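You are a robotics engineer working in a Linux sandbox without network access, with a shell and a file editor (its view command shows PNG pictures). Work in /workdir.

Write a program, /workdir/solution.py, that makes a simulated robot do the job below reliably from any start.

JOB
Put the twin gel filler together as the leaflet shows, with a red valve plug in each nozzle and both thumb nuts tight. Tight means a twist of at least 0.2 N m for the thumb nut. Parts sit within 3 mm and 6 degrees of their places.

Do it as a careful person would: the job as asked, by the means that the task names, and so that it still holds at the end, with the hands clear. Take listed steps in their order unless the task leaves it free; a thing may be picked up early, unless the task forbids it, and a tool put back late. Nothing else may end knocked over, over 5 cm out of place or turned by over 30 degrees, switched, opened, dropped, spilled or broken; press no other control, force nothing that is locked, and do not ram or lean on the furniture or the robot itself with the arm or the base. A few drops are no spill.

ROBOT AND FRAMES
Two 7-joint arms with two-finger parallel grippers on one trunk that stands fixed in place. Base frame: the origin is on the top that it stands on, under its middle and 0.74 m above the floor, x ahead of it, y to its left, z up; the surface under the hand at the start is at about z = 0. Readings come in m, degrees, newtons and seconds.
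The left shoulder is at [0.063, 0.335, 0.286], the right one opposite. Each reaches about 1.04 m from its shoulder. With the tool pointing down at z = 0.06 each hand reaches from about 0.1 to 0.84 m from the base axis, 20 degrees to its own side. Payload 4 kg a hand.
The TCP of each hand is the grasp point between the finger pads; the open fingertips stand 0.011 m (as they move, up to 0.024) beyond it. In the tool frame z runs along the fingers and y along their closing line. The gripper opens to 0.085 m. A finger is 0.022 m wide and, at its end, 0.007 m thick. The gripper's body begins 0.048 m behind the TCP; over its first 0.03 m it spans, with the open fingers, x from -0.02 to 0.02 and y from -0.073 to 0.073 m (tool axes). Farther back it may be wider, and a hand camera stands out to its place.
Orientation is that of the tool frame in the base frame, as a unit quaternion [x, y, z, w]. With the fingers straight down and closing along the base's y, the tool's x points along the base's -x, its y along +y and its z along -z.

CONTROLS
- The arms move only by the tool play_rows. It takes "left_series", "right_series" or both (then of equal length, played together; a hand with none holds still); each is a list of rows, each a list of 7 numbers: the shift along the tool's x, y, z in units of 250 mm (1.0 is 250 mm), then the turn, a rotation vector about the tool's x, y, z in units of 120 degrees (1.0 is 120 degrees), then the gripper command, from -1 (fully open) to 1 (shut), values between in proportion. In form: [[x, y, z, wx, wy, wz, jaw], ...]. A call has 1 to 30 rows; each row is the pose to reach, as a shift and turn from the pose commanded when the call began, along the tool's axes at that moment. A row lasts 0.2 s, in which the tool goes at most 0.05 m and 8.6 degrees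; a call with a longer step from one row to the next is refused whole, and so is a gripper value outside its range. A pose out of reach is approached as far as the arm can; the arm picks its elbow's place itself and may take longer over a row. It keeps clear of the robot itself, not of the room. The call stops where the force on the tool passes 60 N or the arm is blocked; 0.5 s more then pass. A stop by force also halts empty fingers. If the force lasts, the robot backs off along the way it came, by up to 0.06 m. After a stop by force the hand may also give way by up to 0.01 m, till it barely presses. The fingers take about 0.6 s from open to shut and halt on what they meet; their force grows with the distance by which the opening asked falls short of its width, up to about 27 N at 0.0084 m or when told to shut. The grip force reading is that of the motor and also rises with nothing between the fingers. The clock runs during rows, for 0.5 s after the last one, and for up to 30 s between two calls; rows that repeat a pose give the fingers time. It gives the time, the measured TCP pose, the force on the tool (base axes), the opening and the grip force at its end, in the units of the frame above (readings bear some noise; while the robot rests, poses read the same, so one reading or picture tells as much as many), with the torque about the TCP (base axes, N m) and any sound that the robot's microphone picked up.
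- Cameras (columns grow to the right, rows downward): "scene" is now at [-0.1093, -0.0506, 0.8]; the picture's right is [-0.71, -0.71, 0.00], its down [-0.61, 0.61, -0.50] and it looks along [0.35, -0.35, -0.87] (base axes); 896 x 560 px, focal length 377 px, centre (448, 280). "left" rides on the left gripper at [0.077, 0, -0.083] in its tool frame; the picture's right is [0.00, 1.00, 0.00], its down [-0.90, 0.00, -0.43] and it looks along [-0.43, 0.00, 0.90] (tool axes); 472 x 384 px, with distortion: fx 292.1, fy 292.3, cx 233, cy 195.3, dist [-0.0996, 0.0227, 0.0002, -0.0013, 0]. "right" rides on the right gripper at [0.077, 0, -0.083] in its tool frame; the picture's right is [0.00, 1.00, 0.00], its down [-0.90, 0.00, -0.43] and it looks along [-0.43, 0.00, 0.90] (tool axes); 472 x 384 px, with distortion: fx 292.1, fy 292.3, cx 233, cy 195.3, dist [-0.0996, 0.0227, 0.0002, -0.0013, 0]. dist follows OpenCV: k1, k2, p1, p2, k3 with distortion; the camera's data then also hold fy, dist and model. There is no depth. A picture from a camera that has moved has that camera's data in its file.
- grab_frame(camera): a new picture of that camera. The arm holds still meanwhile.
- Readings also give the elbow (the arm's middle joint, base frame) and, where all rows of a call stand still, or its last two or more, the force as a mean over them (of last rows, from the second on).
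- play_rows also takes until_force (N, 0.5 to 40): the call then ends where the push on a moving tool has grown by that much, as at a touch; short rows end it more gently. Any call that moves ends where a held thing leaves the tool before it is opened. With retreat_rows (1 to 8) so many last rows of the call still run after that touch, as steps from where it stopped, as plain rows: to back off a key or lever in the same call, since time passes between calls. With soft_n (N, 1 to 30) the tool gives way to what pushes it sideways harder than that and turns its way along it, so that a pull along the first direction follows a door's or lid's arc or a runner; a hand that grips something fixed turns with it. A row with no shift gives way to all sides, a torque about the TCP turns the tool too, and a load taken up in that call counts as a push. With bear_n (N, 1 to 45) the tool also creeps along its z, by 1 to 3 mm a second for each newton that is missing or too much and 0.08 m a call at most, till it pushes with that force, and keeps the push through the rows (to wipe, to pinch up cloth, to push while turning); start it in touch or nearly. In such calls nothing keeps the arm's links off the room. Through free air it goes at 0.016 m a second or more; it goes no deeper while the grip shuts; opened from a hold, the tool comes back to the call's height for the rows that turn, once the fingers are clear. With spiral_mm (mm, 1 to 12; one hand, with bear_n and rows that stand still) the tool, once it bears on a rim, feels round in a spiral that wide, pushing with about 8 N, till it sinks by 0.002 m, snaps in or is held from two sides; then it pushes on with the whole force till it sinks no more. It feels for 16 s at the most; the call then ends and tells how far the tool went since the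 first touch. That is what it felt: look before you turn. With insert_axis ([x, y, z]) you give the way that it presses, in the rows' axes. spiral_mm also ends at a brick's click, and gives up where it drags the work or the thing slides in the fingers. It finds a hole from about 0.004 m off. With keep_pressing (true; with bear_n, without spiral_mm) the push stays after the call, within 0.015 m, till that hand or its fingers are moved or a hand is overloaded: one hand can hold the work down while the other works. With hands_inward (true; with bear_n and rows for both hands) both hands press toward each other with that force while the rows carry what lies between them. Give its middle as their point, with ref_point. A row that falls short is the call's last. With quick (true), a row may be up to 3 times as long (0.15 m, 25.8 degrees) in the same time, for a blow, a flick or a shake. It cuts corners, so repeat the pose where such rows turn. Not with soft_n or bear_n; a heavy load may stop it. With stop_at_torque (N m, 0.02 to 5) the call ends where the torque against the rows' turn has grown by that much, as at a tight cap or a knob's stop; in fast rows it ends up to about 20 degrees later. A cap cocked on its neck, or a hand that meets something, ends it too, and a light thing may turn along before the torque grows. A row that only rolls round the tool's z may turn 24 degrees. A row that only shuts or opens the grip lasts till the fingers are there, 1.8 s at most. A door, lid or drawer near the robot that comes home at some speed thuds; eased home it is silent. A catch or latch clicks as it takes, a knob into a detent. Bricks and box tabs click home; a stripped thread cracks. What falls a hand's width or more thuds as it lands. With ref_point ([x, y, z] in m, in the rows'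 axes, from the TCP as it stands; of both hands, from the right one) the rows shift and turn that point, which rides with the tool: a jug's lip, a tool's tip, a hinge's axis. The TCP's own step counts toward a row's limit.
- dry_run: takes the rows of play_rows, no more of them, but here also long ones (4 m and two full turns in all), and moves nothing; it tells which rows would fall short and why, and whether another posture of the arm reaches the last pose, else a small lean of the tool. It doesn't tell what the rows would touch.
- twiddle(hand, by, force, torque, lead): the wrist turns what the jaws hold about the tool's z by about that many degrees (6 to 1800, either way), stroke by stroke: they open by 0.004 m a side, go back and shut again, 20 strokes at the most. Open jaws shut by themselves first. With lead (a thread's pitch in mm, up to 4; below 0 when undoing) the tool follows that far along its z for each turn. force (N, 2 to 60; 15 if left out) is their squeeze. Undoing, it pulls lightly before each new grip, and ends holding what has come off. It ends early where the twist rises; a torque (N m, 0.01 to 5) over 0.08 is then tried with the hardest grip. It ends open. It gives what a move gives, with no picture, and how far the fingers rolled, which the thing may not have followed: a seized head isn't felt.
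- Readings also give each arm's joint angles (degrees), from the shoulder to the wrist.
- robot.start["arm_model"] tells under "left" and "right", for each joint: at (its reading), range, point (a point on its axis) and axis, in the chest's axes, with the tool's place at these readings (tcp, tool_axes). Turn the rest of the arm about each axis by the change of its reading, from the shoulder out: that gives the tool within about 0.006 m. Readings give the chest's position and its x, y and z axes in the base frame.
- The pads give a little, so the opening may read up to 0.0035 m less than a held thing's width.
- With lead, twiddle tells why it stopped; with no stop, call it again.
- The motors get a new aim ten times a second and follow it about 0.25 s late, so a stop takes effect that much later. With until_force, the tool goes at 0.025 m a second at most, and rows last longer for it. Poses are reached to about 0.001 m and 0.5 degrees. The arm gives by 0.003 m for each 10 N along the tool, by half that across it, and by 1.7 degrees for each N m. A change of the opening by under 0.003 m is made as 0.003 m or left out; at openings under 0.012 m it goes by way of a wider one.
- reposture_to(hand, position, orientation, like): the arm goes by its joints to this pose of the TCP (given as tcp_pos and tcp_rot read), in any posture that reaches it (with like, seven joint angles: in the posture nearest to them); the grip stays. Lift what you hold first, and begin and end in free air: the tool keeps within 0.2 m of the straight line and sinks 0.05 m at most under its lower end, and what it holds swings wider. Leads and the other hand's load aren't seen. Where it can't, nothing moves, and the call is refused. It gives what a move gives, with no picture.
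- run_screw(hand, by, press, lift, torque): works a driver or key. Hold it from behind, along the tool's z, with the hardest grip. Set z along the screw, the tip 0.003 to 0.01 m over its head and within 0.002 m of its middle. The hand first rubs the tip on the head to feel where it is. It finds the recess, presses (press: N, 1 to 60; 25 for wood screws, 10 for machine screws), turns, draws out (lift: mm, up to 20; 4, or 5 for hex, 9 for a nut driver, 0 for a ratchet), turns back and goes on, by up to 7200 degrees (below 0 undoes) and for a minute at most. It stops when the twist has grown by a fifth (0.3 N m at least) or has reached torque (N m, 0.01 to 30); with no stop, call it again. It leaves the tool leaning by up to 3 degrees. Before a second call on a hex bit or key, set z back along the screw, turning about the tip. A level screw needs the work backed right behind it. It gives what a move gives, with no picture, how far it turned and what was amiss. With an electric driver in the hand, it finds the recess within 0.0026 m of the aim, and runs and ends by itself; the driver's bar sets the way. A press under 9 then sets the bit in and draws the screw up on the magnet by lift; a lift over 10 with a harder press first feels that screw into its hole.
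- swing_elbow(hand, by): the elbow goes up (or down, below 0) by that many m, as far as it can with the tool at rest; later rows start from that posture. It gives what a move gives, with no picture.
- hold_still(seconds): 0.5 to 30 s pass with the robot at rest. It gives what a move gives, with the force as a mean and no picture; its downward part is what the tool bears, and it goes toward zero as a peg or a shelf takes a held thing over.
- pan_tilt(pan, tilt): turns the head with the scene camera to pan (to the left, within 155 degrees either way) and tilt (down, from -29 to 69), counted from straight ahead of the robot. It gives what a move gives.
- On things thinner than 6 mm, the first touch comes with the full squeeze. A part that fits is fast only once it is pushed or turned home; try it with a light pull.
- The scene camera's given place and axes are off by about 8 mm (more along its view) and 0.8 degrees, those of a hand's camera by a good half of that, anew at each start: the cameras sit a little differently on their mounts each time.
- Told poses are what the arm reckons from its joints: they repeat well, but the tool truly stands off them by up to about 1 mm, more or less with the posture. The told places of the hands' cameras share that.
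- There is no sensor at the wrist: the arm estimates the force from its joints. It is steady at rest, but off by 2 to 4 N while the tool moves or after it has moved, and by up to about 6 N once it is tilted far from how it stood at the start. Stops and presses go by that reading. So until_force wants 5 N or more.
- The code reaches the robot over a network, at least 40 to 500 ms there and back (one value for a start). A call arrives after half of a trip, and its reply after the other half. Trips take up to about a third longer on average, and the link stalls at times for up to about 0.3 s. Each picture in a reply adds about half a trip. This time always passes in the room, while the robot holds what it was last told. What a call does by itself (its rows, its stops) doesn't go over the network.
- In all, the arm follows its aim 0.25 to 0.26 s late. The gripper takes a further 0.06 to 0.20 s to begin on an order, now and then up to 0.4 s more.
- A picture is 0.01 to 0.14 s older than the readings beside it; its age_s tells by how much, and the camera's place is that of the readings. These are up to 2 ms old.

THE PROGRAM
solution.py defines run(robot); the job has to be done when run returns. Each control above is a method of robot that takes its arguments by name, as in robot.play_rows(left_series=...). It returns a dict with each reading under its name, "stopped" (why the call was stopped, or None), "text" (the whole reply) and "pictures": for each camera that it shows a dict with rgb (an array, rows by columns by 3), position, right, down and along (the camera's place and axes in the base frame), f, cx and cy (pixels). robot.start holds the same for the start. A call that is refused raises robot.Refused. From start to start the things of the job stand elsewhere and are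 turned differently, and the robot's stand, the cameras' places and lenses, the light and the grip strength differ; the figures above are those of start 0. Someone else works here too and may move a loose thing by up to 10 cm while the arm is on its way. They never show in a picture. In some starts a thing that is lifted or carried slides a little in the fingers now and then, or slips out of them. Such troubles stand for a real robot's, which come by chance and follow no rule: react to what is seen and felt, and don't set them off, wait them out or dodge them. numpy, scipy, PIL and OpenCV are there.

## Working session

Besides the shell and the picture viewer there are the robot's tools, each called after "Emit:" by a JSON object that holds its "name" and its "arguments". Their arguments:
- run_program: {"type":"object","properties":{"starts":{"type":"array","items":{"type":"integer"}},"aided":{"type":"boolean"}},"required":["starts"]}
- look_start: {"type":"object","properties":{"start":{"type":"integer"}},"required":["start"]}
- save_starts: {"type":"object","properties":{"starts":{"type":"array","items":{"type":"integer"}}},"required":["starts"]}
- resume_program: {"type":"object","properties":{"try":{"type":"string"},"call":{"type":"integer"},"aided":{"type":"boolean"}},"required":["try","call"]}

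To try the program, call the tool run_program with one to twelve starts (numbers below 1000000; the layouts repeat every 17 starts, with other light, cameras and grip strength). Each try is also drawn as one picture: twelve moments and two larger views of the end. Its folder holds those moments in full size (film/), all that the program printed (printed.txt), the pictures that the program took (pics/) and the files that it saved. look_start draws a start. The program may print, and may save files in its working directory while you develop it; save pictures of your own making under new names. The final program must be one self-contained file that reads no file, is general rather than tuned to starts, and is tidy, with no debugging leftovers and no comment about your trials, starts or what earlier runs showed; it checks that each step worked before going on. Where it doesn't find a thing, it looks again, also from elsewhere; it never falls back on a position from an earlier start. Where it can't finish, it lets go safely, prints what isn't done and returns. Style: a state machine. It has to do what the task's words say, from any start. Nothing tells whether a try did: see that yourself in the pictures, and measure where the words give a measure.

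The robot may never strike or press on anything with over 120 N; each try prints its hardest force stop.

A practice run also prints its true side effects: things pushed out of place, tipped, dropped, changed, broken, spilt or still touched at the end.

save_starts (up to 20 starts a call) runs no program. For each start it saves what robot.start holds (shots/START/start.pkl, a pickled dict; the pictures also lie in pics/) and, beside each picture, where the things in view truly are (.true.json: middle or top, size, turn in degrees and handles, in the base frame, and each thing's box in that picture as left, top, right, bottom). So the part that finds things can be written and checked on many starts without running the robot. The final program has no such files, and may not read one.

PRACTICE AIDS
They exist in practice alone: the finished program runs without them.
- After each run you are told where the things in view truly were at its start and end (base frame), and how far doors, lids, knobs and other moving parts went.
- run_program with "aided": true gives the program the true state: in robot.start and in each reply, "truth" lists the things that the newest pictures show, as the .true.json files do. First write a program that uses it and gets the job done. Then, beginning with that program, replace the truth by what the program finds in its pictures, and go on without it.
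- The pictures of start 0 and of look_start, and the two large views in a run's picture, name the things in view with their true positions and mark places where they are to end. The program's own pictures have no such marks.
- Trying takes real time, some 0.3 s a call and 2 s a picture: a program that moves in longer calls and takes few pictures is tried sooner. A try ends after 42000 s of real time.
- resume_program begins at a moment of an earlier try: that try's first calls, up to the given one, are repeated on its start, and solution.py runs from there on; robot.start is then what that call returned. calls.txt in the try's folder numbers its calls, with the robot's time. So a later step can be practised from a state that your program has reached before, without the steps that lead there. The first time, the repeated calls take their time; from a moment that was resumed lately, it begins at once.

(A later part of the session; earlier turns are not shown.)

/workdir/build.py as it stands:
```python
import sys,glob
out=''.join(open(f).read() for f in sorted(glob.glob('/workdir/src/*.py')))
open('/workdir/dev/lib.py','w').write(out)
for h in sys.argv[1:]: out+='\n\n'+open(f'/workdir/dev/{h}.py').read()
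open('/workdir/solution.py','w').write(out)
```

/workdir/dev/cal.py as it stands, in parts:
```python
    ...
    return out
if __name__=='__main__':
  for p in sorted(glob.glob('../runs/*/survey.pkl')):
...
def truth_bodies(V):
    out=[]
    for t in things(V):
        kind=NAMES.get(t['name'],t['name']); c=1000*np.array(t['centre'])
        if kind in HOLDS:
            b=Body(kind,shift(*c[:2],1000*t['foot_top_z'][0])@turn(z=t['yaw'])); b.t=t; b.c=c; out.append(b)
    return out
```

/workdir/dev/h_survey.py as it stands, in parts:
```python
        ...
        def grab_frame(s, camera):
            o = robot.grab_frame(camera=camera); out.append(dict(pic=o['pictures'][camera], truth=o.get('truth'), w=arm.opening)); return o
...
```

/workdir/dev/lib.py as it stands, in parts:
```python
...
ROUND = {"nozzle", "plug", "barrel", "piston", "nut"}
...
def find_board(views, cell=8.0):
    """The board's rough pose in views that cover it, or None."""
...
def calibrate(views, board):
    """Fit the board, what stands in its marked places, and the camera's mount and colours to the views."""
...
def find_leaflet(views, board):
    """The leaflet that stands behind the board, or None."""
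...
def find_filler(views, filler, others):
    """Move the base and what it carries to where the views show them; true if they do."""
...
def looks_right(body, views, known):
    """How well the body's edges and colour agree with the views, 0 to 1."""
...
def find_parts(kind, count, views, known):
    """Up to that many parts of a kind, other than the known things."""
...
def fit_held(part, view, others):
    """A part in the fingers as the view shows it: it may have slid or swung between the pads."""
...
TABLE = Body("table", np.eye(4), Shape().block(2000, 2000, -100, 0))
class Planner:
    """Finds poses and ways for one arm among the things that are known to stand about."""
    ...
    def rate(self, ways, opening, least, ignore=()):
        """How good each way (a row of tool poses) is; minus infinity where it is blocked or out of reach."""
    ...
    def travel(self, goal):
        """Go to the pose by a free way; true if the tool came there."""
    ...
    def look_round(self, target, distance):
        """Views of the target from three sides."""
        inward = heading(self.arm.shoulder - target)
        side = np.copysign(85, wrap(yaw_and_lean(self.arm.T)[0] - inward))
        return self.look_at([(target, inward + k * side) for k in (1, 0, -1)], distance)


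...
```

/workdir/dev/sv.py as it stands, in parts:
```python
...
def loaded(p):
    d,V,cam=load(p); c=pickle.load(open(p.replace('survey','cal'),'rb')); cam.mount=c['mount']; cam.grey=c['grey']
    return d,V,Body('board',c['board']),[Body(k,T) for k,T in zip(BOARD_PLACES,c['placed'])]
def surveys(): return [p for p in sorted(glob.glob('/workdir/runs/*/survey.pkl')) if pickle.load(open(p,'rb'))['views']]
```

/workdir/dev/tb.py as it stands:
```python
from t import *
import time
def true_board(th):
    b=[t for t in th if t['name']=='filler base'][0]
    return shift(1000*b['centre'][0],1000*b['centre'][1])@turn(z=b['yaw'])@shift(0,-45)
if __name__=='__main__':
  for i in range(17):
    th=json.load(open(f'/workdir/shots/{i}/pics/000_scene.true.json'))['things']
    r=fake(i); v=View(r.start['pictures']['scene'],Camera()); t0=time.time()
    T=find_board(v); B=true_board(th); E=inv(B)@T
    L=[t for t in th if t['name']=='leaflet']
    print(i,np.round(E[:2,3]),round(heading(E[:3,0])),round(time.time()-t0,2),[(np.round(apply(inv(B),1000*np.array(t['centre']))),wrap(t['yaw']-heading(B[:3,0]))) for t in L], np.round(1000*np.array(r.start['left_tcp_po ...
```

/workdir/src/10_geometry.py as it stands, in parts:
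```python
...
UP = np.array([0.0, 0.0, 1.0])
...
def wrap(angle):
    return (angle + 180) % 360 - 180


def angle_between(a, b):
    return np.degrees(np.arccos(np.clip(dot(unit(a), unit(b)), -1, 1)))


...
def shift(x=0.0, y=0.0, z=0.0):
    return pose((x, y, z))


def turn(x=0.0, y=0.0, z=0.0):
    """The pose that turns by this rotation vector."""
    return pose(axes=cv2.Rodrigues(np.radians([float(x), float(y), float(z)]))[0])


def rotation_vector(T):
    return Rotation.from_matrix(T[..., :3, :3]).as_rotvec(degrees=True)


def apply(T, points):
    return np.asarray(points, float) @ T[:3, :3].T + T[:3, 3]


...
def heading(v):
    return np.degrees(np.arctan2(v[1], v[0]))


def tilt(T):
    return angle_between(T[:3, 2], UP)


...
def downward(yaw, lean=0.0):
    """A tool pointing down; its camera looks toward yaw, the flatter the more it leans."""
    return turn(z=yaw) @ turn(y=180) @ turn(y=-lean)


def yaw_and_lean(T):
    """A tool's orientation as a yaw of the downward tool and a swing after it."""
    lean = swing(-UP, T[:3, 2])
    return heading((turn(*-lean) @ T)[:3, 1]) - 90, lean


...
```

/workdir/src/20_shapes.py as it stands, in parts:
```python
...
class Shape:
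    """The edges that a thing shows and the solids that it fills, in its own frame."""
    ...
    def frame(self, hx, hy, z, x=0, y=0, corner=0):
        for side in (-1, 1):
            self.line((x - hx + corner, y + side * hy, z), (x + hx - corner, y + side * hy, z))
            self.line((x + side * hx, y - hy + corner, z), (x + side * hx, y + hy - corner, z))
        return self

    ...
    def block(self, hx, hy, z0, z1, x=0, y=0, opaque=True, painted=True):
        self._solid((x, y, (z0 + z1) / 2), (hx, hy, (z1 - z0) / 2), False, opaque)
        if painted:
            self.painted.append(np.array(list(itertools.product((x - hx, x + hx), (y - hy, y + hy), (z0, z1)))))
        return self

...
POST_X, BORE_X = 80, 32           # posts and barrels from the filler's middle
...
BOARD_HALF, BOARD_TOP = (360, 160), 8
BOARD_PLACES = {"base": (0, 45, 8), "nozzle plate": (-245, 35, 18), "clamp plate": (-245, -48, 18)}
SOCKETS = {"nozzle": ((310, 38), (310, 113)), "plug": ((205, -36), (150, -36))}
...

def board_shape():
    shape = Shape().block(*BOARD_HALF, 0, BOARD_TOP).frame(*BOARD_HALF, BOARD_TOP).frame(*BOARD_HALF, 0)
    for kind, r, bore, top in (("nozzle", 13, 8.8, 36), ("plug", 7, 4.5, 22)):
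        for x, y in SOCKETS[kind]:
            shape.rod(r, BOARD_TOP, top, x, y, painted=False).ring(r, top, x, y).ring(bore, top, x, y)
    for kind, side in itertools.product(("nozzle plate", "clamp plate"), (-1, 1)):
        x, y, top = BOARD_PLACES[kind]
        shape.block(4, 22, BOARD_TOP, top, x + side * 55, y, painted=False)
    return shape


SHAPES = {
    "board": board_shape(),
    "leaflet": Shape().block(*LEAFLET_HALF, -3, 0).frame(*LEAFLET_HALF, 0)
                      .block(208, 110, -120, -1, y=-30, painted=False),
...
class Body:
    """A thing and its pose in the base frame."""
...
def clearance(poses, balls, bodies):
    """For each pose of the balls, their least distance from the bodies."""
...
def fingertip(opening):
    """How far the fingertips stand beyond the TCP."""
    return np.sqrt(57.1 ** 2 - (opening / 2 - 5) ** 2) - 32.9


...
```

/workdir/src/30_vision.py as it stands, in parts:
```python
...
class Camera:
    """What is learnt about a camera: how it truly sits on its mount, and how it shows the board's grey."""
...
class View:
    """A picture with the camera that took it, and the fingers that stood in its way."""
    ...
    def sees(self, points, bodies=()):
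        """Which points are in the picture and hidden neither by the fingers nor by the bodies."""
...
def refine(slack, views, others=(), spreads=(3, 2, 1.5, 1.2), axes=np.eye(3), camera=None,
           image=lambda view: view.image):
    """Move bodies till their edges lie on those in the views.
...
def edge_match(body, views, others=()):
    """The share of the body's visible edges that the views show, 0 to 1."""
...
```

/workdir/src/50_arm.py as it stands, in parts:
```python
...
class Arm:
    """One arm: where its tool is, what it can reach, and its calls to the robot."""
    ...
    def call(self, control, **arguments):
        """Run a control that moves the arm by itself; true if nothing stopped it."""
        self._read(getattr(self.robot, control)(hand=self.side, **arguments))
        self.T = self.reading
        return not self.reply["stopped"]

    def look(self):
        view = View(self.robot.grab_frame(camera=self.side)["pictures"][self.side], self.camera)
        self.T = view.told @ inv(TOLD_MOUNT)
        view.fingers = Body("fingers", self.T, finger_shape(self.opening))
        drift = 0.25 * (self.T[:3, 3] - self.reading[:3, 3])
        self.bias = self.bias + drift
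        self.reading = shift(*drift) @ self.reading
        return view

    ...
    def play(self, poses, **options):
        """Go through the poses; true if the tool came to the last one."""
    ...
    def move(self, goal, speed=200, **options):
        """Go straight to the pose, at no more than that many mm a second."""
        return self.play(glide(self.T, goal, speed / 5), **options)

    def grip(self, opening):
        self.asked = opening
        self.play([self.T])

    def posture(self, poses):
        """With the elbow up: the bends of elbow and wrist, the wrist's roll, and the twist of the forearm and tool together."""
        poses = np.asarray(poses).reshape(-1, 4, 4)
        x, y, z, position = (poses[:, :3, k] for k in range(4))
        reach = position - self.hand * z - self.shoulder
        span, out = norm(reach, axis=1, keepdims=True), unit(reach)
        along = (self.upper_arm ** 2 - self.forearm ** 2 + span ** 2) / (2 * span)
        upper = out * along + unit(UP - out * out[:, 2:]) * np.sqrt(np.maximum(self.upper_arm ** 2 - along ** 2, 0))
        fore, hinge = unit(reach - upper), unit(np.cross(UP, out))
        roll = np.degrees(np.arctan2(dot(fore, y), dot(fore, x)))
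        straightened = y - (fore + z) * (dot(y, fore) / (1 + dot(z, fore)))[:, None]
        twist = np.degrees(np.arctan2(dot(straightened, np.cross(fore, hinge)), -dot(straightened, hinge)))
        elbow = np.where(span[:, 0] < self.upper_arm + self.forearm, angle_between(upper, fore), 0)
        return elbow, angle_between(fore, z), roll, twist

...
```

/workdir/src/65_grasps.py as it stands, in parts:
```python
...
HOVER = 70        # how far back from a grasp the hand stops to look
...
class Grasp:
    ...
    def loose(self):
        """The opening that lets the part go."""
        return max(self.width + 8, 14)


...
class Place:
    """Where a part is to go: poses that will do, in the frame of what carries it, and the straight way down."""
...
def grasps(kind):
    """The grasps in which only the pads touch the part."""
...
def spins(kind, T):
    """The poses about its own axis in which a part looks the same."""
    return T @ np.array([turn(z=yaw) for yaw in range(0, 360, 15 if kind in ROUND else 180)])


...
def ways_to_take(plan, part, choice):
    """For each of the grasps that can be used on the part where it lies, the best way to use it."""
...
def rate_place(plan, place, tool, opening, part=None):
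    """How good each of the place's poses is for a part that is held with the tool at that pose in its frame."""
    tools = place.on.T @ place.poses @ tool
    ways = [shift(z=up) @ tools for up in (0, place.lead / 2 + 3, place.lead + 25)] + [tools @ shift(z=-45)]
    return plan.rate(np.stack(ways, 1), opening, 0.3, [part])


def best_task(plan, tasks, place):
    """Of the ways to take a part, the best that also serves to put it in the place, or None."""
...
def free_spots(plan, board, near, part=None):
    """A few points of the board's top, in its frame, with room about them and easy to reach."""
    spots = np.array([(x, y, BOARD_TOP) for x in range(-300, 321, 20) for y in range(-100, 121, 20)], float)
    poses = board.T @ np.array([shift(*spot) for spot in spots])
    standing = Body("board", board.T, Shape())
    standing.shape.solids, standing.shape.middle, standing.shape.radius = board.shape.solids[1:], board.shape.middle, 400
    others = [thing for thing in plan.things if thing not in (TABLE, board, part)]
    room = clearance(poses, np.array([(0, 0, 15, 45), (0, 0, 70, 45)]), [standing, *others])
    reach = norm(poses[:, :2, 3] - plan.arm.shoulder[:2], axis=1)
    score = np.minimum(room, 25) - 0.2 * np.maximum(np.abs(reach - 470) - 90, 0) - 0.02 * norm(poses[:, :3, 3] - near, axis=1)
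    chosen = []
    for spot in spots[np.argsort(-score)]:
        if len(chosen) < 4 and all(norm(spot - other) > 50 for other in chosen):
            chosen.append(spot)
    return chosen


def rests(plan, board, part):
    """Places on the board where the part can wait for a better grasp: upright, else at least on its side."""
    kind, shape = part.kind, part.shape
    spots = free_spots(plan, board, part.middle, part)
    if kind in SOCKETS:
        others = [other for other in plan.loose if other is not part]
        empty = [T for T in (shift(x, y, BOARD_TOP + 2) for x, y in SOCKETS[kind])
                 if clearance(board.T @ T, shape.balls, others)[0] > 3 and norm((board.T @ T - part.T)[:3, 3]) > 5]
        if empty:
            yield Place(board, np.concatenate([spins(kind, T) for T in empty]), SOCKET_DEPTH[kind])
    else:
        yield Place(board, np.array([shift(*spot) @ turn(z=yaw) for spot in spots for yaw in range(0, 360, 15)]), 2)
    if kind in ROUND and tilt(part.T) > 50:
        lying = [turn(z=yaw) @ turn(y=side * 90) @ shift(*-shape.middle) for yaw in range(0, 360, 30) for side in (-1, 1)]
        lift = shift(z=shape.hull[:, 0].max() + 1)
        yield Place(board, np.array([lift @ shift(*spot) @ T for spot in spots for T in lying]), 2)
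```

```bash
cd /workdir; python3 - <<'EOF'
def sub(f,a,b):
    s=open(f).read(); assert a in s,(f,a); open(f,'w').write(s.replace(a,b,1))
f='src/20_shapes.py'
sub(f,'''def board_shape():
    shape = Shape().block(*BOARD_HALF, 0, BOARD_TOP).frame(*BOARD_HALF, BOARD_TOP).frame(*BOARD_HALF, 0)
''','''def with_fittings(shape):
    """The shape with the sockets and rests that stand on the board."""
''')
sub(f,'''    "board": board_shape(),
''','''    "board": with_fittings(Shape().block(*BOARD_HALF, 0, BOARD_TOP).frame(*BOARD_HALF, BOARD_TOP).frame(*BOARD_HALF, 0)),
    "fittings": with_fittings(Shape()),
''')
f='src/65_grasps.py'
sub(f,'''    standing = Body("board", board.T, Shape())
    standing.shape.solids, standing.shape.middle, standing.shape.radius = board.shape.solids[1:], board.shape.middle, 400
    others = [thing for thing in plan.things if thing not in (TABLE, board, part)]
    room = clearance(poses, np.array([(0, 0, 15, 45), (0, 0, 70, 45)]), [standing, *others])
''','''    others = [Body("fittings", board.T), *(thing for thing in plan.things if thing not in (TABLE, board, part))]
    room = clearance(poses, np.array([(0, 0, 15, 45), (0, 0, 70, 45)]), others)
''')
sub(f,'''    else:
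        yield Place(board, np.array([shift(*spot) @ turn(z=yaw) for spot in spots for yaw in range(0, 360, 15)]), 2)
    if kind in ROUND and tilt(part.T) > 50:''','''    yield Place(board, np.array([shift(*spot) @ turn(z=yaw) for spot in spots for yaw in range(0, 360, 15)]), 2)
    if kind in ROUND and tilt(part.T) > 50:''')
f='src/50_arm.py'
sub(f,'''    def posture(self, poses):''','''    def lower(self, by, force):
        """Go down by so much, or till the push has grown by that force."""
        return self.move(shift(z=-by) @ self.T, until_force=force)

    def back_off(self, by):
        self.move(self.T @ shift(z=-by))
        self.T = self.reading

    def rise(self, height):
        if self.T[2, 3] < height:
            self.move(shift(z=height - self.T[2, 3]) @ self.T)
            self.T = self.reading

    def roll(self, opening, by, sink=0.0, **options):
        """Set the fingers, then turn about the tool's axis and follow it by so much; true if nothing stopped it."""
        self.asked = opening
        steps = np.linspace(0, 1, int(abs(by) / 23) + 2)
        return self.play([self.T @ shift(z=sink * t) @ turn(z=by * t) for t in steps], **options)

    def holds(self, width):
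        return max(width - 4, 1.2) < self.opening < width + 3

    def posture(self, poses):''')
EOF
cat > src/70_job.py <<'EOF'
# ---------------------------------------------------------------- the job

@dataclass
class Step:
    """A part and its place, as the leaflet shows it."""
    kind: str
    x: float                              # along the base, from its middle
    z: float                              # over the base's foot
    lead: float                           # the straight way down into the place
    centred_on: str = "base"
    lean: float = 30                      # the most that the grasp may lean
    aside: float = 0                      # how far to the side the camera sees past the part
    entered: float = 2.2                  # how far short of the place a light push may end
    push: float = 0                       # the force that takes it further in the grip
    press: float = 0                      # the force that the fingertips then press it home with


def pair(kind, x, *arguments, **options):
    return [Step(kind, side * x, *arguments, **options) for side in (-1, 1)]


STEPS = [
    Step("pan", 0, 12, 6),
    Step("nozzle plate", 0, 72, 96, aside=65),
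    *pair("nozzle", BORE_X, 54, 26, "nozzle plate"),
    *pair("plug", BORE_X, 83, 12, "nozzle", lean=15, entered=14, push=32, press=40),
    *pair("barrel", BORE_X, 88, 15, "nozzle"),
    *pair("piston", BORE_X, 95, 49, "barrel", lean=25, entered=46.5, push=25, press=25),
    Step("clamp plate", 0, 144, 46, aside=65),
    *pair("nut", POST_X, 152, 16, lean=0, entered=11),
    Step("bar", 0, 178, 12, "piston", aside=30, entered=9, push=12, press=15),
]
MOUTHS = {        # the points of a part at which the next one enters
    "nozzle plate": [(-BORE_X, 0, 8), (BORE_X, 0, 8)], "nozzle": [(0, 0, 41)], "barrel": [(0, 0, 56)], "piston": [(0, 0, 95)],
}
SURVEY = [        # points of the board and the directions from which to look at them
    (-260, 110, 180), (-260, -80, 0), (-30, -80, 180), (-30, 120, 90),
    (190, 120, 180), (190, -80, 0), (380, -80, 0), (380, 110, 0),
]
UNSEEN = Shape().block(520, 260, 0, 105, opaque=False)    # where a loose part may stand, in the board's frame
PITCH = 1.25
TIGHT = 0.35      # N m
CLEAR = 245       # the TCP's height at which the fingers are above the filler
TOUCH = 7         # N


class Job:
    """The state machine: each state is a method that does one thing, checks it and returns the next state."""

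    def __init__(self, robot):
        self.robot = robot
        self.arm = self.plan = self.board = None
        self.done = 0                     # steps
        self.setbacks = 0                 # in the present step
        self.task = None
        self.which = 0                    # of the poses of the task's place
        self.misses = 0                   # of that place
        self.sought = None                # the point about which to look for parts
        self.inspected = set()            # parts that were found from near by
        self.clamp_top = 0.0              # as the fingertips felt it

    def run(self):
        state = self.find_bench
        while state:
            try:
                state = state()
            except self.robot.Refused as refusal:
                state = None if state == self.give_up else self.retry(f"a call was refused ({refusal})", self.give_up)
        if self.done < len(STEPS):
            print("Not done:", ", ".join(step.kind for step in STEPS[self.done:]))

    # ------------------------------------------------------------ what the states share

    @property
    def step(self):
        return STEPS[self.done]

    @property
    def base(self):
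        return self.plan.filler[0]

    @property
    def final(self):
        """Whether the task takes the part to its place in the filler."""
        return self.task.place.on is self.base

    def retry(self, reason, state):
        """The state that deals with a setback, unless there have been too many."""
        self.setbacks += 1
        print(f"{self.step.kind}: {reason}")
        return state if self.setbacks < 14 else self.give_up

    def lost(self, reason, point):
        """Forget the task's part, and look for it about the point."""
        self.plan.load = None
        if self.task.part in self.plan.loose:
            self.plan.loose.remove(self.task.part)
        self.sought = np.array([*point[:2], 25])
        return self.retry(reason, self.search)

    def hold_failed(self, reason):
        """The state that follows when carrying went wrong."""
        if self.arm.opening < 1.2:
            return self.lost("it slipped out of the fingers", self.arm.T[:3, 3])
        return self.retry(reason, self.set_aside)

    def take_stock(self, views):
        """Bring the list of loose parts up to date with the views."""
        plan = self.plan
        for part in list(plan.loose):
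            if sum(view.sees(apply(part.T, part.shape.core), set(plan.things) - {part}).mean() for view in views) > 1.5:
                copy = Body(part.kind, part.T)
                refine({copy: (2, 2, 0.5, 0, 0, 1)}, views, set(plan.things) - {part})
                if looks_right(copy, views, set(plan.things) - {part}) < 0.2:
                    plan.loose.remove(part)
        for kind in ("clamp plate", "pan", "bar", "nut", "plug", "nozzle plate", "nozzle", "piston", "barrel"):
            missing = sum(step.kind == kind for step in STEPS) - sum(thing.kind == kind for thing in plan.things)
            if missing > 0:
                plan.loose += find_parts(kind, missing, views, plan.things)

    def look_carefully(self, look):
        """The views that look() takes while the hand stays above any loose part, known or not."""
        self.arm.rise(160)
        self.plan.fixed.append(Body("unseen", self.board.T, UNSEEN))
        views = look()
        self.plan.fixed.pop()
        return views

    def look_over_board(self):
        sights = [(apply(self.board.T, (x, y, 0)), heading(self.board.T[:3, 0]) + yaw) for x, y, yaw in SURVEY]
        return self.look_carefully(partial(self.plan.look_at, sights, 350))

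    def seat(self):
        """The present step's place in the base's frame, centred on what truly takes the part."""
        step = self.step
        mouths = [point for part in self.plan.filler if part.kind == step.centred_on
                  for point in apply(inv(self.base.T) @ part.T, MOUTHS.get(part.kind, np.zeros((0, 3))))
                  if abs(point[0] - step.x) < 40]
        x, y, _ = np.mean(mouths, axis=0) if mouths else (step.x, 0, 0)
        yaw = wrap(2 * heading(mouths[1] - mouths[0])) / 2 if len(mouths) == 2 else 0
        return shift(x, y, step.z) @ turn(z=yaw)

    def final_place(self):
        return Place(self.base, spins(self.step.kind, self.seat()), self.step.lead)

    def goal(self):
        place = self.final_place() if self.final else self.task.place
        return place.on.T @ place.poses[self.which]

    def aim(self, height):
        """The tool's pose that puts the held part so far over its goal."""
        return shift(z=height) @ self.goal() @ inv(self.plan.load.T)

    def gap(self):
        """How far the held part is above its goal."""
        return (self.arm.reading @ self.plan.load.T)[2, 3] - self.goal()[2, 3]

    def choose_pose(self):
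        """Pick the place's pose that suits the way the part is held; true if there is one."""
        place, tool = self.task.place, inv(self.plan.load.T)
        turning = [norm(rotation_vector(inv(self.arm.T) @ place.on.T @ T @ tool)) for T in place.poses]
        score = rate_place(self.plan, place, tool, self.task.grasp.loose) - 0.02 * np.array(turning)
        self.which = score.argmax()
        return np.isfinite(score.max())

    def see_load(self, view):
        """Measure how the part lies in the fingers; by how many degrees it has swung, or None if it isn't there."""
        load = self.plan.load
        seen = fit_held(Body(load.kind, self.arm.T @ load.T), view, self.plan.things)
        if not self.arm.holds(self.task.grasp.width) or seen.score < 0.25:
            return None
        before, load.T = load.T, inv(self.arm.T) @ seen.T
        return angle_between(before[:3, 2], load.T[:3, 2])

    def see_place(self, view, slack):
        """Measure where the place is; true if it is in the view as expected."""
        plan = self.plan
        others = [*plan.things, Body(plan.load.kind, self.arm.T @ plan.load.T)]
        group = tuple(plan.filler) if self.final else (self.board,)
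        refine({group: (slack, slack, 0, 0, 0, slack / 4)}, [view], others)
        if not self.final:
            return True
        mates = [part for part in plan.filler[1:] if part.kind == self.step.centred_on]
        if mates:
            refine({part: (slack / 3, slack / 3, 0, 0, 0, 0) for part in mates}, [view], others, spreads=(2, 1.5, 1.2))
        return max(edge_match(part, [view], others) for part in plan.filler) > 0.35

    def tool_over(self, T, opening, part):
        """The best pose of the upright tool with its fingertips at T, or None."""
        tools = np.array([T @ downward(yaw) @ shift(z=-fingertip(opening)) for yaw in range(0, 360, 15)])
        score = self.plan.rate(np.stack([shift(z=up) @ tools for up in (1, 15, 35)], 1), opening, 0, [part])
        score -= 0.03 * norm(rotation_vector(inv(self.arm.T) @ tools), axis=1)
        return tools[score.argmax()] if np.isfinite(score.max()) else None

    def feel(self, part, force, opening=0):
        """Press on the part's top with the fingertips; how far that is above where it belongs, or None."""
        arm, step = self.arm, STEPS[self.plan.filler.index(part) - 1]
        x, y, z = apply(part.T, (0, 0, part.shape.height))
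        top = self.base.T[2, 3] + step.z + part.shape.height
        tool = self.tool_over(shift(x, y, top), opening, part)
        if tool is None:
            return None
        arm.grip(opening)
        above = max(z - top, 0) + 10
        if not (self.plan.travel(shift(z=above + 15) @ tool) and arm.move(shift(z=above) @ tool)):
            return None
        touched = not arm.lower(above + 4 + 0.3 * force, force)
        arm.look()
        height = arm.T[2, 3] - tool[2, 3]
        arm.back_off(35)
        return height if touched else None

    # ------------------------------------------------------------ states: finding

    def find_bench(self):
        """Find the board with the head's camera, and choose the arm."""
        robot = self.robot
        T = find_board([View(robot.start["pictures"]["scene"], Camera())])
        for pan, down in itertools.product((0, -45, 45, -90, 90), (60, 45)):
            if T is None:
                robot.pan_tilt(pan=pan, tilt=down)
                T = find_board([View(robot.grab_frame(camera="scene")["pictures"]["scene"], Camera())])
        if T is None:
            print("The board is nowhere to be seen.")
            return None
        self.board = Body("board", T)
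        self.arm, idle = sorted((Arm(robot, side) for side in ("left", "right")), key=lambda arm: norm(arm.shoulder - T[:3, 3]))
        self.plan = Planner(self.arm)
        yaw = yaw_and_lean(idle.T)[0] - heading(idle.T[:3, 3] - idle.shoulder)
        idle.move(shift(*(idle.shoulder[:2] + (200, 0)), 380) @ downward(yaw))
        self.arm.rise(320)
        return self.survey

    def survey(self):
        """Look over the board, set the hand's camera right by it, and find everything."""
        plan, board = self.plan, self.board
        behind = Shape().block(330, 200, 0, 268, y=440, opaque=False)
        plan.fixed += [Body("unseen", board.T @ shift(*BOARD_PLACES["base"]), Shape().block(130, 70, 0, 168, opaque=False)),
                       Body("unseen", board.T, behind)]
        views = self.look_over_board()
        del plan.fixed[-2:]
        base, *plates = calibrate(views, board) if len(views) > 4 else (None,)
        if not base or edge_match(board, views, [base, *plates]) < 0.5:
            self.setbacks += 4
            return self.retry("the board wasn't made out", self.survey)
        plan.fixed += [board, find_leaflet(views, board) or Body("unseen", board.T, behind)]
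        plan.filler = [base]
        plan.loose = [plate for plate in plates if edge_match(plate, views, [base]) > 0.5]
        for plate in plan.loose:
            plate.resting, plate.score, plate.margin = True, 1, 1
        found = edge_match(base, views) > 0.55 or find_filler(views, plan.filler, plan.fixed)
        self.take_stock(views)
        return self.choose if found else self.retry("the base wasn't found", self.find_base)

    def search(self):
        """Look from several sides where a part should be, and over the whole board if it isn't there."""
        plan = self.plan
        known = set(plan.loose)
        self.arm.grip(40)
        for distance in (240, 380):
            self.take_stock(self.look_carefully(partial(plan.look_round, self.sought, distance)))
            found = [part for part in plan.loose if part not in known and part.kind == self.step.kind]
            if found:
                self.inspected.update(part for part in found if distance < 300)
                return self.choose
        self.take_stock(self.look_over_board())
        return self.choose

    def find_base(self):
        """Look again for the filler, which isn't where it was."""
        plan = self.plan
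        self.arm.rise(CLEAR + 70)
        views = plan.look_round(self.base.T[:3, 3], 450)
        if not find_filler(views, plan.filler, plan.fixed):
            self.setbacks += 3
            return self.retry("the base wasn't found", self.find_base)
        return self.carry if plan.load else self.choose

    # ------------------------------------------------------------ states: moving a part

    def choose(self):
        """Decide which part to take and how: straight to its place if a grasp allows it, else to a rest first."""
        plan, step = self.plan, self.step
        parts = sorted((part for part in plan.loose if part.kind == step.kind), key=lambda part: -part.score)
        if not parts:
            self.setbacks += 3
            self.sought = self.base.middle * (1, 1, 0.3)
            return self.retry("none was found", self.search)
        for part in parts:
            if part not in self.inspected and (part.score < 0.45 or tilt(part.T) > 30 or not part.resting):
                plan.loose.remove(part)
                self.sought, self.setbacks = part.middle, self.setbacks + 1
                return self.search if self.setbacks < 14 else self.give_up
        upright = [grasp for grasp in grasps(step.kind) if grasp.lean <= step.lean]
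        tasks = [task for part in parts for task in ways_to_take(plan, part, upright)[:8]]
        self.task = best_task(plan, tasks, self.final_place())
        for part in parts:
            tasks = [] if self.task else ways_to_take(plan, part, grasps(step.kind))
            for place in rests(plan, self.board, part) if tasks else ():
                self.task = self.task or best_task(plan, tasks, place)
        if self.task:
            return self.pick
        self.inspected -= set(parts)
        self.setbacks += 3
        for part in parts:
            part.score = 0
        return self.retry("no grasp reaches it", self.choose)

    def pick(self):
        """Look at the part from above the grasp, take it and lift it."""
        arm, plan, task = self.arm, self.plan, self.task
        part = task.part
        part.T = task.T
        arm.grip(task.opening)
        if not plan.travel(part.T @ task.grasp.T @ shift(z=-HOVER)):
            return self.lost("the hand didn't get to it", part.middle)
        view = arm.look()
        before = part.middle
        refine({part: (3, 3, 0, 0, 0, 3) if part.resting else (3, 3, 0.5, 1.5, 1.5, 3)}, [view], plan.things)
        if looks_right(part, [view], plan.things) < 0.27 or norm(part.middle - before) > 5:
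            return self.lost("it isn't where it was", before)
        tool = part.T @ task.grasp.T
        reached = arm.move(tool @ shift(z=-18)) and arm.move(tool, until_force=TOUCH + 2)
        if reached or norm((arm.T - tool)[:3, 3]) < 2:
            arm.grip(0)
        if not arm.holds(task.grasp.width) or arm.asked:
            arm.grip(task.opening)
            arm.back_off(HOVER)
            return self.lost("the grasp missed", part.middle)
        held = inv(arm.T) @ part.T
        plan.loose.remove(part)
        plan.load = Body(part.kind, shift(y=(inv(task.grasp.T) - held)[1, 3]) @ held)
        arm.rise(arm.T[2, 3] + 40)
        self.misses = 0
        return self.carry

    def carry(self):
        """Bring the part over its place, and see how it lies in the fingers and where the place is now."""
        arm, plan = self.arm, self.plan
        if not arm.holds(self.task.grasp.width) or not self.choose_pose():
            return self.hold_failed("it can't be put in place as it is held")
        over = self.aim(self.task.place.lead + 25)
        aside = self.step.aside * self.final * self.base.T[:3, 1]
        if not any(arm.holds(self.task.grasp.width) and plan.travel(shift(*side * aside) @ over) for side in (-1, 1)):
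            return self.hold_failed("no way leads to its place")
        view = arm.look()
        swung = self.see_load(view)
        if swung is None:
            return self.hold_failed("it lies askew in the fingers")
        if not self.see_place(view, 2):
            return self.retry("the filler isn't where it was", self.find_base)
        return self.retry("it has swung in the fingers", self.carry) if swung > 5 else self.line_up

    def line_up(self):
        """Hold the part just over its place, and correct by one more picture."""
        arm, lead = self.arm, self.task.place.lead
        if not arm.move(self.aim(lead + 7), 100):
            return self.hold_failed("the way down is blocked")
        view = arm.look()
        swung = self.see_load(view)
        if swung is None:
            return self.hold_failed("it lies askew in the fingers")
        if swung > 5:
            return self.back_out("it has swung in the fingers")
        self.see_place(view, 0.7)
        return self.insert if arm.move(self.aim(lead + 4)) else self.back_out("the way down is blocked")

    def insert(self):
        """Lower the part into its place; after a miss, feel for the opening."""
        arm, step, lead = self.arm, self.step, self.task.place.lead
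        entered = step.entered if self.final else 3.5
        if self.misses % 2 and lead > 5:
            arm.lower(8, TOUCH)
            if self.gap() > lead - 2:
                arm.play([arm.T] * 2, bear_n=TOUCH + 2, spiral_mm=4, insert_axis=(-arm.T[2, :3]).tolist())
                arm.T = arm.reading
        if self.final and step.aside and lead > 20 and arm.lower(self.gap() - lead + 12, TOUCH):
            swung = self.see_load(arm.look())
            if swung is None or swung > 3:
                return self.back_out("it caught on a post")
        arm.lower(self.gap() + 4, TOUCH)
        if self.gap() > entered or not arm.holds(self.task.grasp.width):
            return self.back_out(f"it stopped {self.gap():.0f} mm short")
        if self.final and step.push:
            arm.lower(self.gap() + 1 + 0.3 * step.push, step.push)
            if self.gap() > lead - 3:
                return self.back_out("it didn't go in")
        return self.release

    def back_out(self, reason):
        self.misses += 1
        self.arm.rise(self.aim(self.task.place.lead + 20)[2, 3])
        if self.arm.opening < 1.2 or self.misses > 3:
            return self.hold_failed(reason)
        return self.retry(reason, self.carry)

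    def release(self):
        """Let go, back off, and see that the part stays as it was put."""
        arm, plan = self.arm, self.plan
        part = Body(plan.load.kind, shift(z=max(self.gap(), 0) * (self.final and self.step.entered > 3)) @ self.goal())
        put = part.T
        arm.grip(self.task.grasp.loose)
        plan.load = None
        arm.back_off(45)
        view = arm.look()
        refine({part: (1.5, 1.5, 0, 1, 1, 1)}, [view], plan.things)
        stays = edge_match(part, [view], plan.things) > 0.28 and norm((part.T - put)[:3, 3]) < 3.5
        part.T = shift(*(part.middle - apply(put, part.shape.middle))[:2]) @ put
        if not stays:
            arm.rise(CLEAR)
            return self.lost("it didn't stay as it was put", part.middle)
        if self.final:
            plan.filler.append(part)
            return {"nut": self.run_down, "clamp plate": self.gauge}.get(part.kind, self.press if self.step.press else self.advance)
        part.resting, part.score, part.margin = True, 1, 1.5
        plan.loose.append(part)
        self.inspected.add(part)
        arm.rise(150)
        return self.retry("set down for a better grasp", self.choose)

    def set_aside(self):
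        """Put down what the fingers hold, however it lies in them, and look for it there."""
        self.put_down()
        return self.lost("put down to be taken anew", self.arm.T[:3, 3])

    def put_down(self):
        arm, plan = self.arm, self.plan
        held = arm.T @ plan.load.T
        low = apply(held, plan.load.shape.hull)[:, 2].min()
        for spot in free_spots(plan, self.board, held[:3, 3]):
            way = apply(self.board.T, spot) + 30 * UP - (*apply(held, plan.load.shape.middle)[:2], low)
            if plan.travel(shift(*way) @ held @ inv(plan.load.T)):
                break
        arm.lower(arm.T[2, 3], TOUCH)
        arm.grip(max(arm.opening + 10, 14))
        plan.load = None
        arm.back_off(HOVER)

    # ------------------------------------------------------------ states: making fast

    def unfit(self, reason):
        """Count the last part as loose again."""
        self.task.part = self.plan.filler.pop()
        self.task.part.resting, self.task.part.score = True, 1
        self.plan.loose.append(self.task.part)
        self.inspected.add(self.task.part)
        self.arm.rise(CLEAR)
        return self.retry(reason, self.choose)

    def press(self):
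        """Press the part home with the fingertips."""
        part, step = self.plan.filler[-1], self.step
        for force in (step.press, 40, 40):
            height = self.feel(part, force)
            if height is not None:
                part.T[2, 3] = self.base.T[2, 3] + step.z + height
                if abs(height) < 2:
                    return self.advance
        return self.unfit("it didn't go home")

    def gauge(self):
        """Feel that the clamp plate lies on the barrels; the nuts are measured against that height."""
        self.clamp_top = self.feel(self.plan.filler[-1], TOUCH, 14)
        if self.clamp_top is None or abs(self.clamp_top) > 2.5:
            return self.unfit("it doesn't lie on the barrels")
        return self.advance

    def reach_nut(self, nut, twist):
        """Put the open fingers about the nut, with the wrist turned by so much; true if they came there."""
        grasp = next(grasp for grasp in grasps("nut") if not grasp.lean)
        tools = np.array([nut.T @ turn(z=yaw) @ grasp.T for yaw in range(0, 360, 5)])
        tool = tools[np.abs(self.arm.posture(tools)[3] - twist).argmin()]
        self.arm.grip(grasp.loose)
        return (self.plan.travel(shift(z=35) @ tool) and self.arm.move(shift(z=18) @ tool)
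                and self.arm.move(tool, until_force=TOUCH + 2))

    def run_down(self):
        """Screw the nut down till it nearly touches: tightened alone, it would lever the clamp plate up."""
        arm, nut = self.arm, self.plan.filler[-1]
        height = self.feel(nut, TOUCH, 14)
        if height is None or height > self.step.entered:
            return self.unfit("it doesn't sit on the thread")
        nut.T[2, 3] = self.base.T[2, 3] + self.step.z + height
        way = height - self.clamp_top - 0.4
        if way < 0.5:
            return self.tighten if self.step.x > 0 else self.advance
        count = int(np.ceil(way / PITCH * 360 / 290))
        stroke = way / PITCH * 360 / count
        if self.reach_nut(nut, stroke / 2 - 15):
            for k in range(count):
                if not (arm.roll(0, stroke, way / count, stop_at_torque=0.5) and arm.roll(36, -stroke * (k < count - 1))):
                    break
        arm.grip(36)
        arm.back_off(35)
        self.setbacks += 2
        return self.run_down if self.setbacks < 14 else self.retry("it doesn't screw down", self.give_up)

    def tighten(self):
        """Tighten the nuts by turns till both hold against the twist."""
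        arm, tight = self.arm, 0
        for nut in (self.plan.filler[-1], self.plan.filler[-2]) * 4:
            reached = self.reach_nut(nut, 0)
            if reached:
                arm.call("twiddle", by=400, force=20, torque=TIGHT, lead=PITCH)
                nut.T[2, 3] = self.base.T[2, 3] + self.step.z + self.clamp_top
            tight = tight + 1 if reached and "torque asked" in (arm.reply["stopped"] or "") else 0
            arm.grip(36)
            arm.back_off(35)
            if tight == 3:
                return self.advance
        return self.retry("the nuts don't get tight", self.give_up)

    def advance(self):
        print(f"{self.step.kind}: in place")
        self.done, self.setbacks = self.done + 1, 0
        self.arm.rise(CLEAR)
        return self.choose if self.done < len(STEPS) else self.finish

    # ------------------------------------------------------------ states: ending

    def finish(self):
        self.arm.rise(CLEAR + 80)
        print("The filler is put together.")

    def give_up(self):
        """Let go safely, and take the hand out of the way."""
        if self.plan and self.plan.load:
            self.put_down()
        if self.plan:
            self.arm.rise(CLEAR + 80)


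def run(robot):
    Job(robot).run()
EOF
python3 build.py; cd dev; cat > stock.py <<'EOF'
from cal import *
def fresh(p):
    d,V,board,P=loaded(p); r=R_(); r.start=d['start']; j=Job(r); j.arm=Arm(r,d['side']); j.arm.camera=V[0].camera; j.plan=Planner(j.arm); j.board=board
    j.plan.fixed+=[board,find_leaflet(V,board)]; j.plan.filler=[P[0]]; j.plan.loose=P[1:]
    for b in P[1:]: b.resting,b.score,b.margin=True,1,1
    j.arm.T=V[-1].fingers.T
    return j,V
def cached(p):
    j,V=fresh(p); j.plan.loose=[Body(k,T,resting=r,score=s,margin=m) for k,T,r,s,m in pickle.load(open(p.replace('survey','stock'),'rb'))]; return j,V
if __name__=='__main__':
  for p in surveys()[int(sys.argv[1])::2]:
    j,V=fresh(p); t0=time.time(); j.take_stock(V); T=truth_bodies(V)
    pickle.dump([(b.kind,b.T,b.resting,b.score,b.margin) for b in j.plan.loose],open(p.replace('survey','stock'),'wb'))
    err=[(b.kind,min(norm(t.c-b.middle) for t in T if t.kind==b.kind)) for b in j.plan.loose]
    s=''
    for dx,dy,a in ((90,-30,20),(-70,60,-10),(30,-90,0)):
        f=[Body('base',j.base.T@shift(dx,dy)@turn(z=a))]; ok=find_filler(V[1:5],f,j.plan.fixed); s+=f' {ok} {norm(f[0].middle-j.base.middle):.1f}'
    print(p[-13:-11],len(err),[(k,round(e)) for k,e in err if e>4],s,round(time.time()-t0,1))
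EOF
(python3 stock.py 0 > /tmp/d1.txt &  python3 stock.py 1 > /tmp/d2.txt; wait); cat /tmp/d1.txt /tmp/d2.txt; cd ..
```

```text
19 14 []  True 0.1 True 0.1 True 0.1 16.5
22 14 [('barrel', 5)]  True 0.1 True 0.1 True 0.1 15.5
26 14 []  True 0.2 True 0.2 True 0.2 16.0
30 14 []  True 0.0 True 0.0 True 0.0 17.4
25 14 [('piston', 45)]  True 0.1 True 0.1 True 0.1 17.0
32 14 [('pan', 4)]  True 0.1 True 0.1 True 0.1 14.5
21 14 []  True 0.1 True 0.1 True 0.1 17.4
28 14 []  True 0.0 True 0.0 True 0.0 16.1Traceback (most recent call last):
  File "/workdir/dev/stock.py", line 12, in <module>
    j,V=fresh(p); t0=time.time(); j.take_stock(V); T=truth_bodies(V)
        ~~~~~^^^
  File "/workdir/dev/stock.py", line 3, in fresh
    d,V,board,P=loaded(p); r=R_(); r.start=d['start']; j=Job(r); j.arm=Arm(r,d['side']); j.arm.camera=V[0].camera; j.plan=Planner(j.arm); j.board=board
                                           ~^^^^^^^^^
KeyError: 'start'
```

```bash
cd /workdir && ls src dev runs && wc -l src/*.py && cat build.py
```

```text
dev:
base.py
cal.py
dbg.py
det.py
det2.py
dims.py
grip.py
h_mech.py
h_nut.py
h_survey.py
hue.py
hue2.py
lay.py
layouts.py
leaflet.png
lib.py
m13.py
m15.pkl
prof.py
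rt.py
sfm.py
sock.py
stock.py
sv.py
t.py
tb.py
vis.py

runs:
002_start10
003_start10
004_start15
005_start15
006_start15
007_start15
008_start15
009_start10
009_start14
010_start14
011_start19
011_start20
011_start22
011_start24
011_start25
011_start26
011_start27
011_start30
011_start32
012_start16
013_start16
014_start16
015_start17
015_start25
015_start29
015_start32
016_start18
016_start21
016_start23
016_start28
016_start33

src:
00_head.py
10_geometry.py
20_shapes.py
30_vision.py
40_finding.py
50_arm.py
60_planner.py
65_grasps.py
70_job.py
    7 src/00_head.py
   95 src/10_geometry.py
  282 src/20_shapes.py
  185 src/30_vision.py
  304 src/40_finding.py
  117 src/50_arm.py
  116 src/60_planner.py
  144 src/65_grasps.py
  534 src/70_job.py
 1784 total
import sys,glob
out=''.join(open(f).read() for f in sorted(glob.glob('/workdir/src/*.py')))
open('/workdir/dev/lib.py','w').write(out)
for h in sys.argv[1:]: out+='\n\n'+open(f'/workdir/dev/{h}.py').read()
open('/workdir/solution.py','w').write(out)
```

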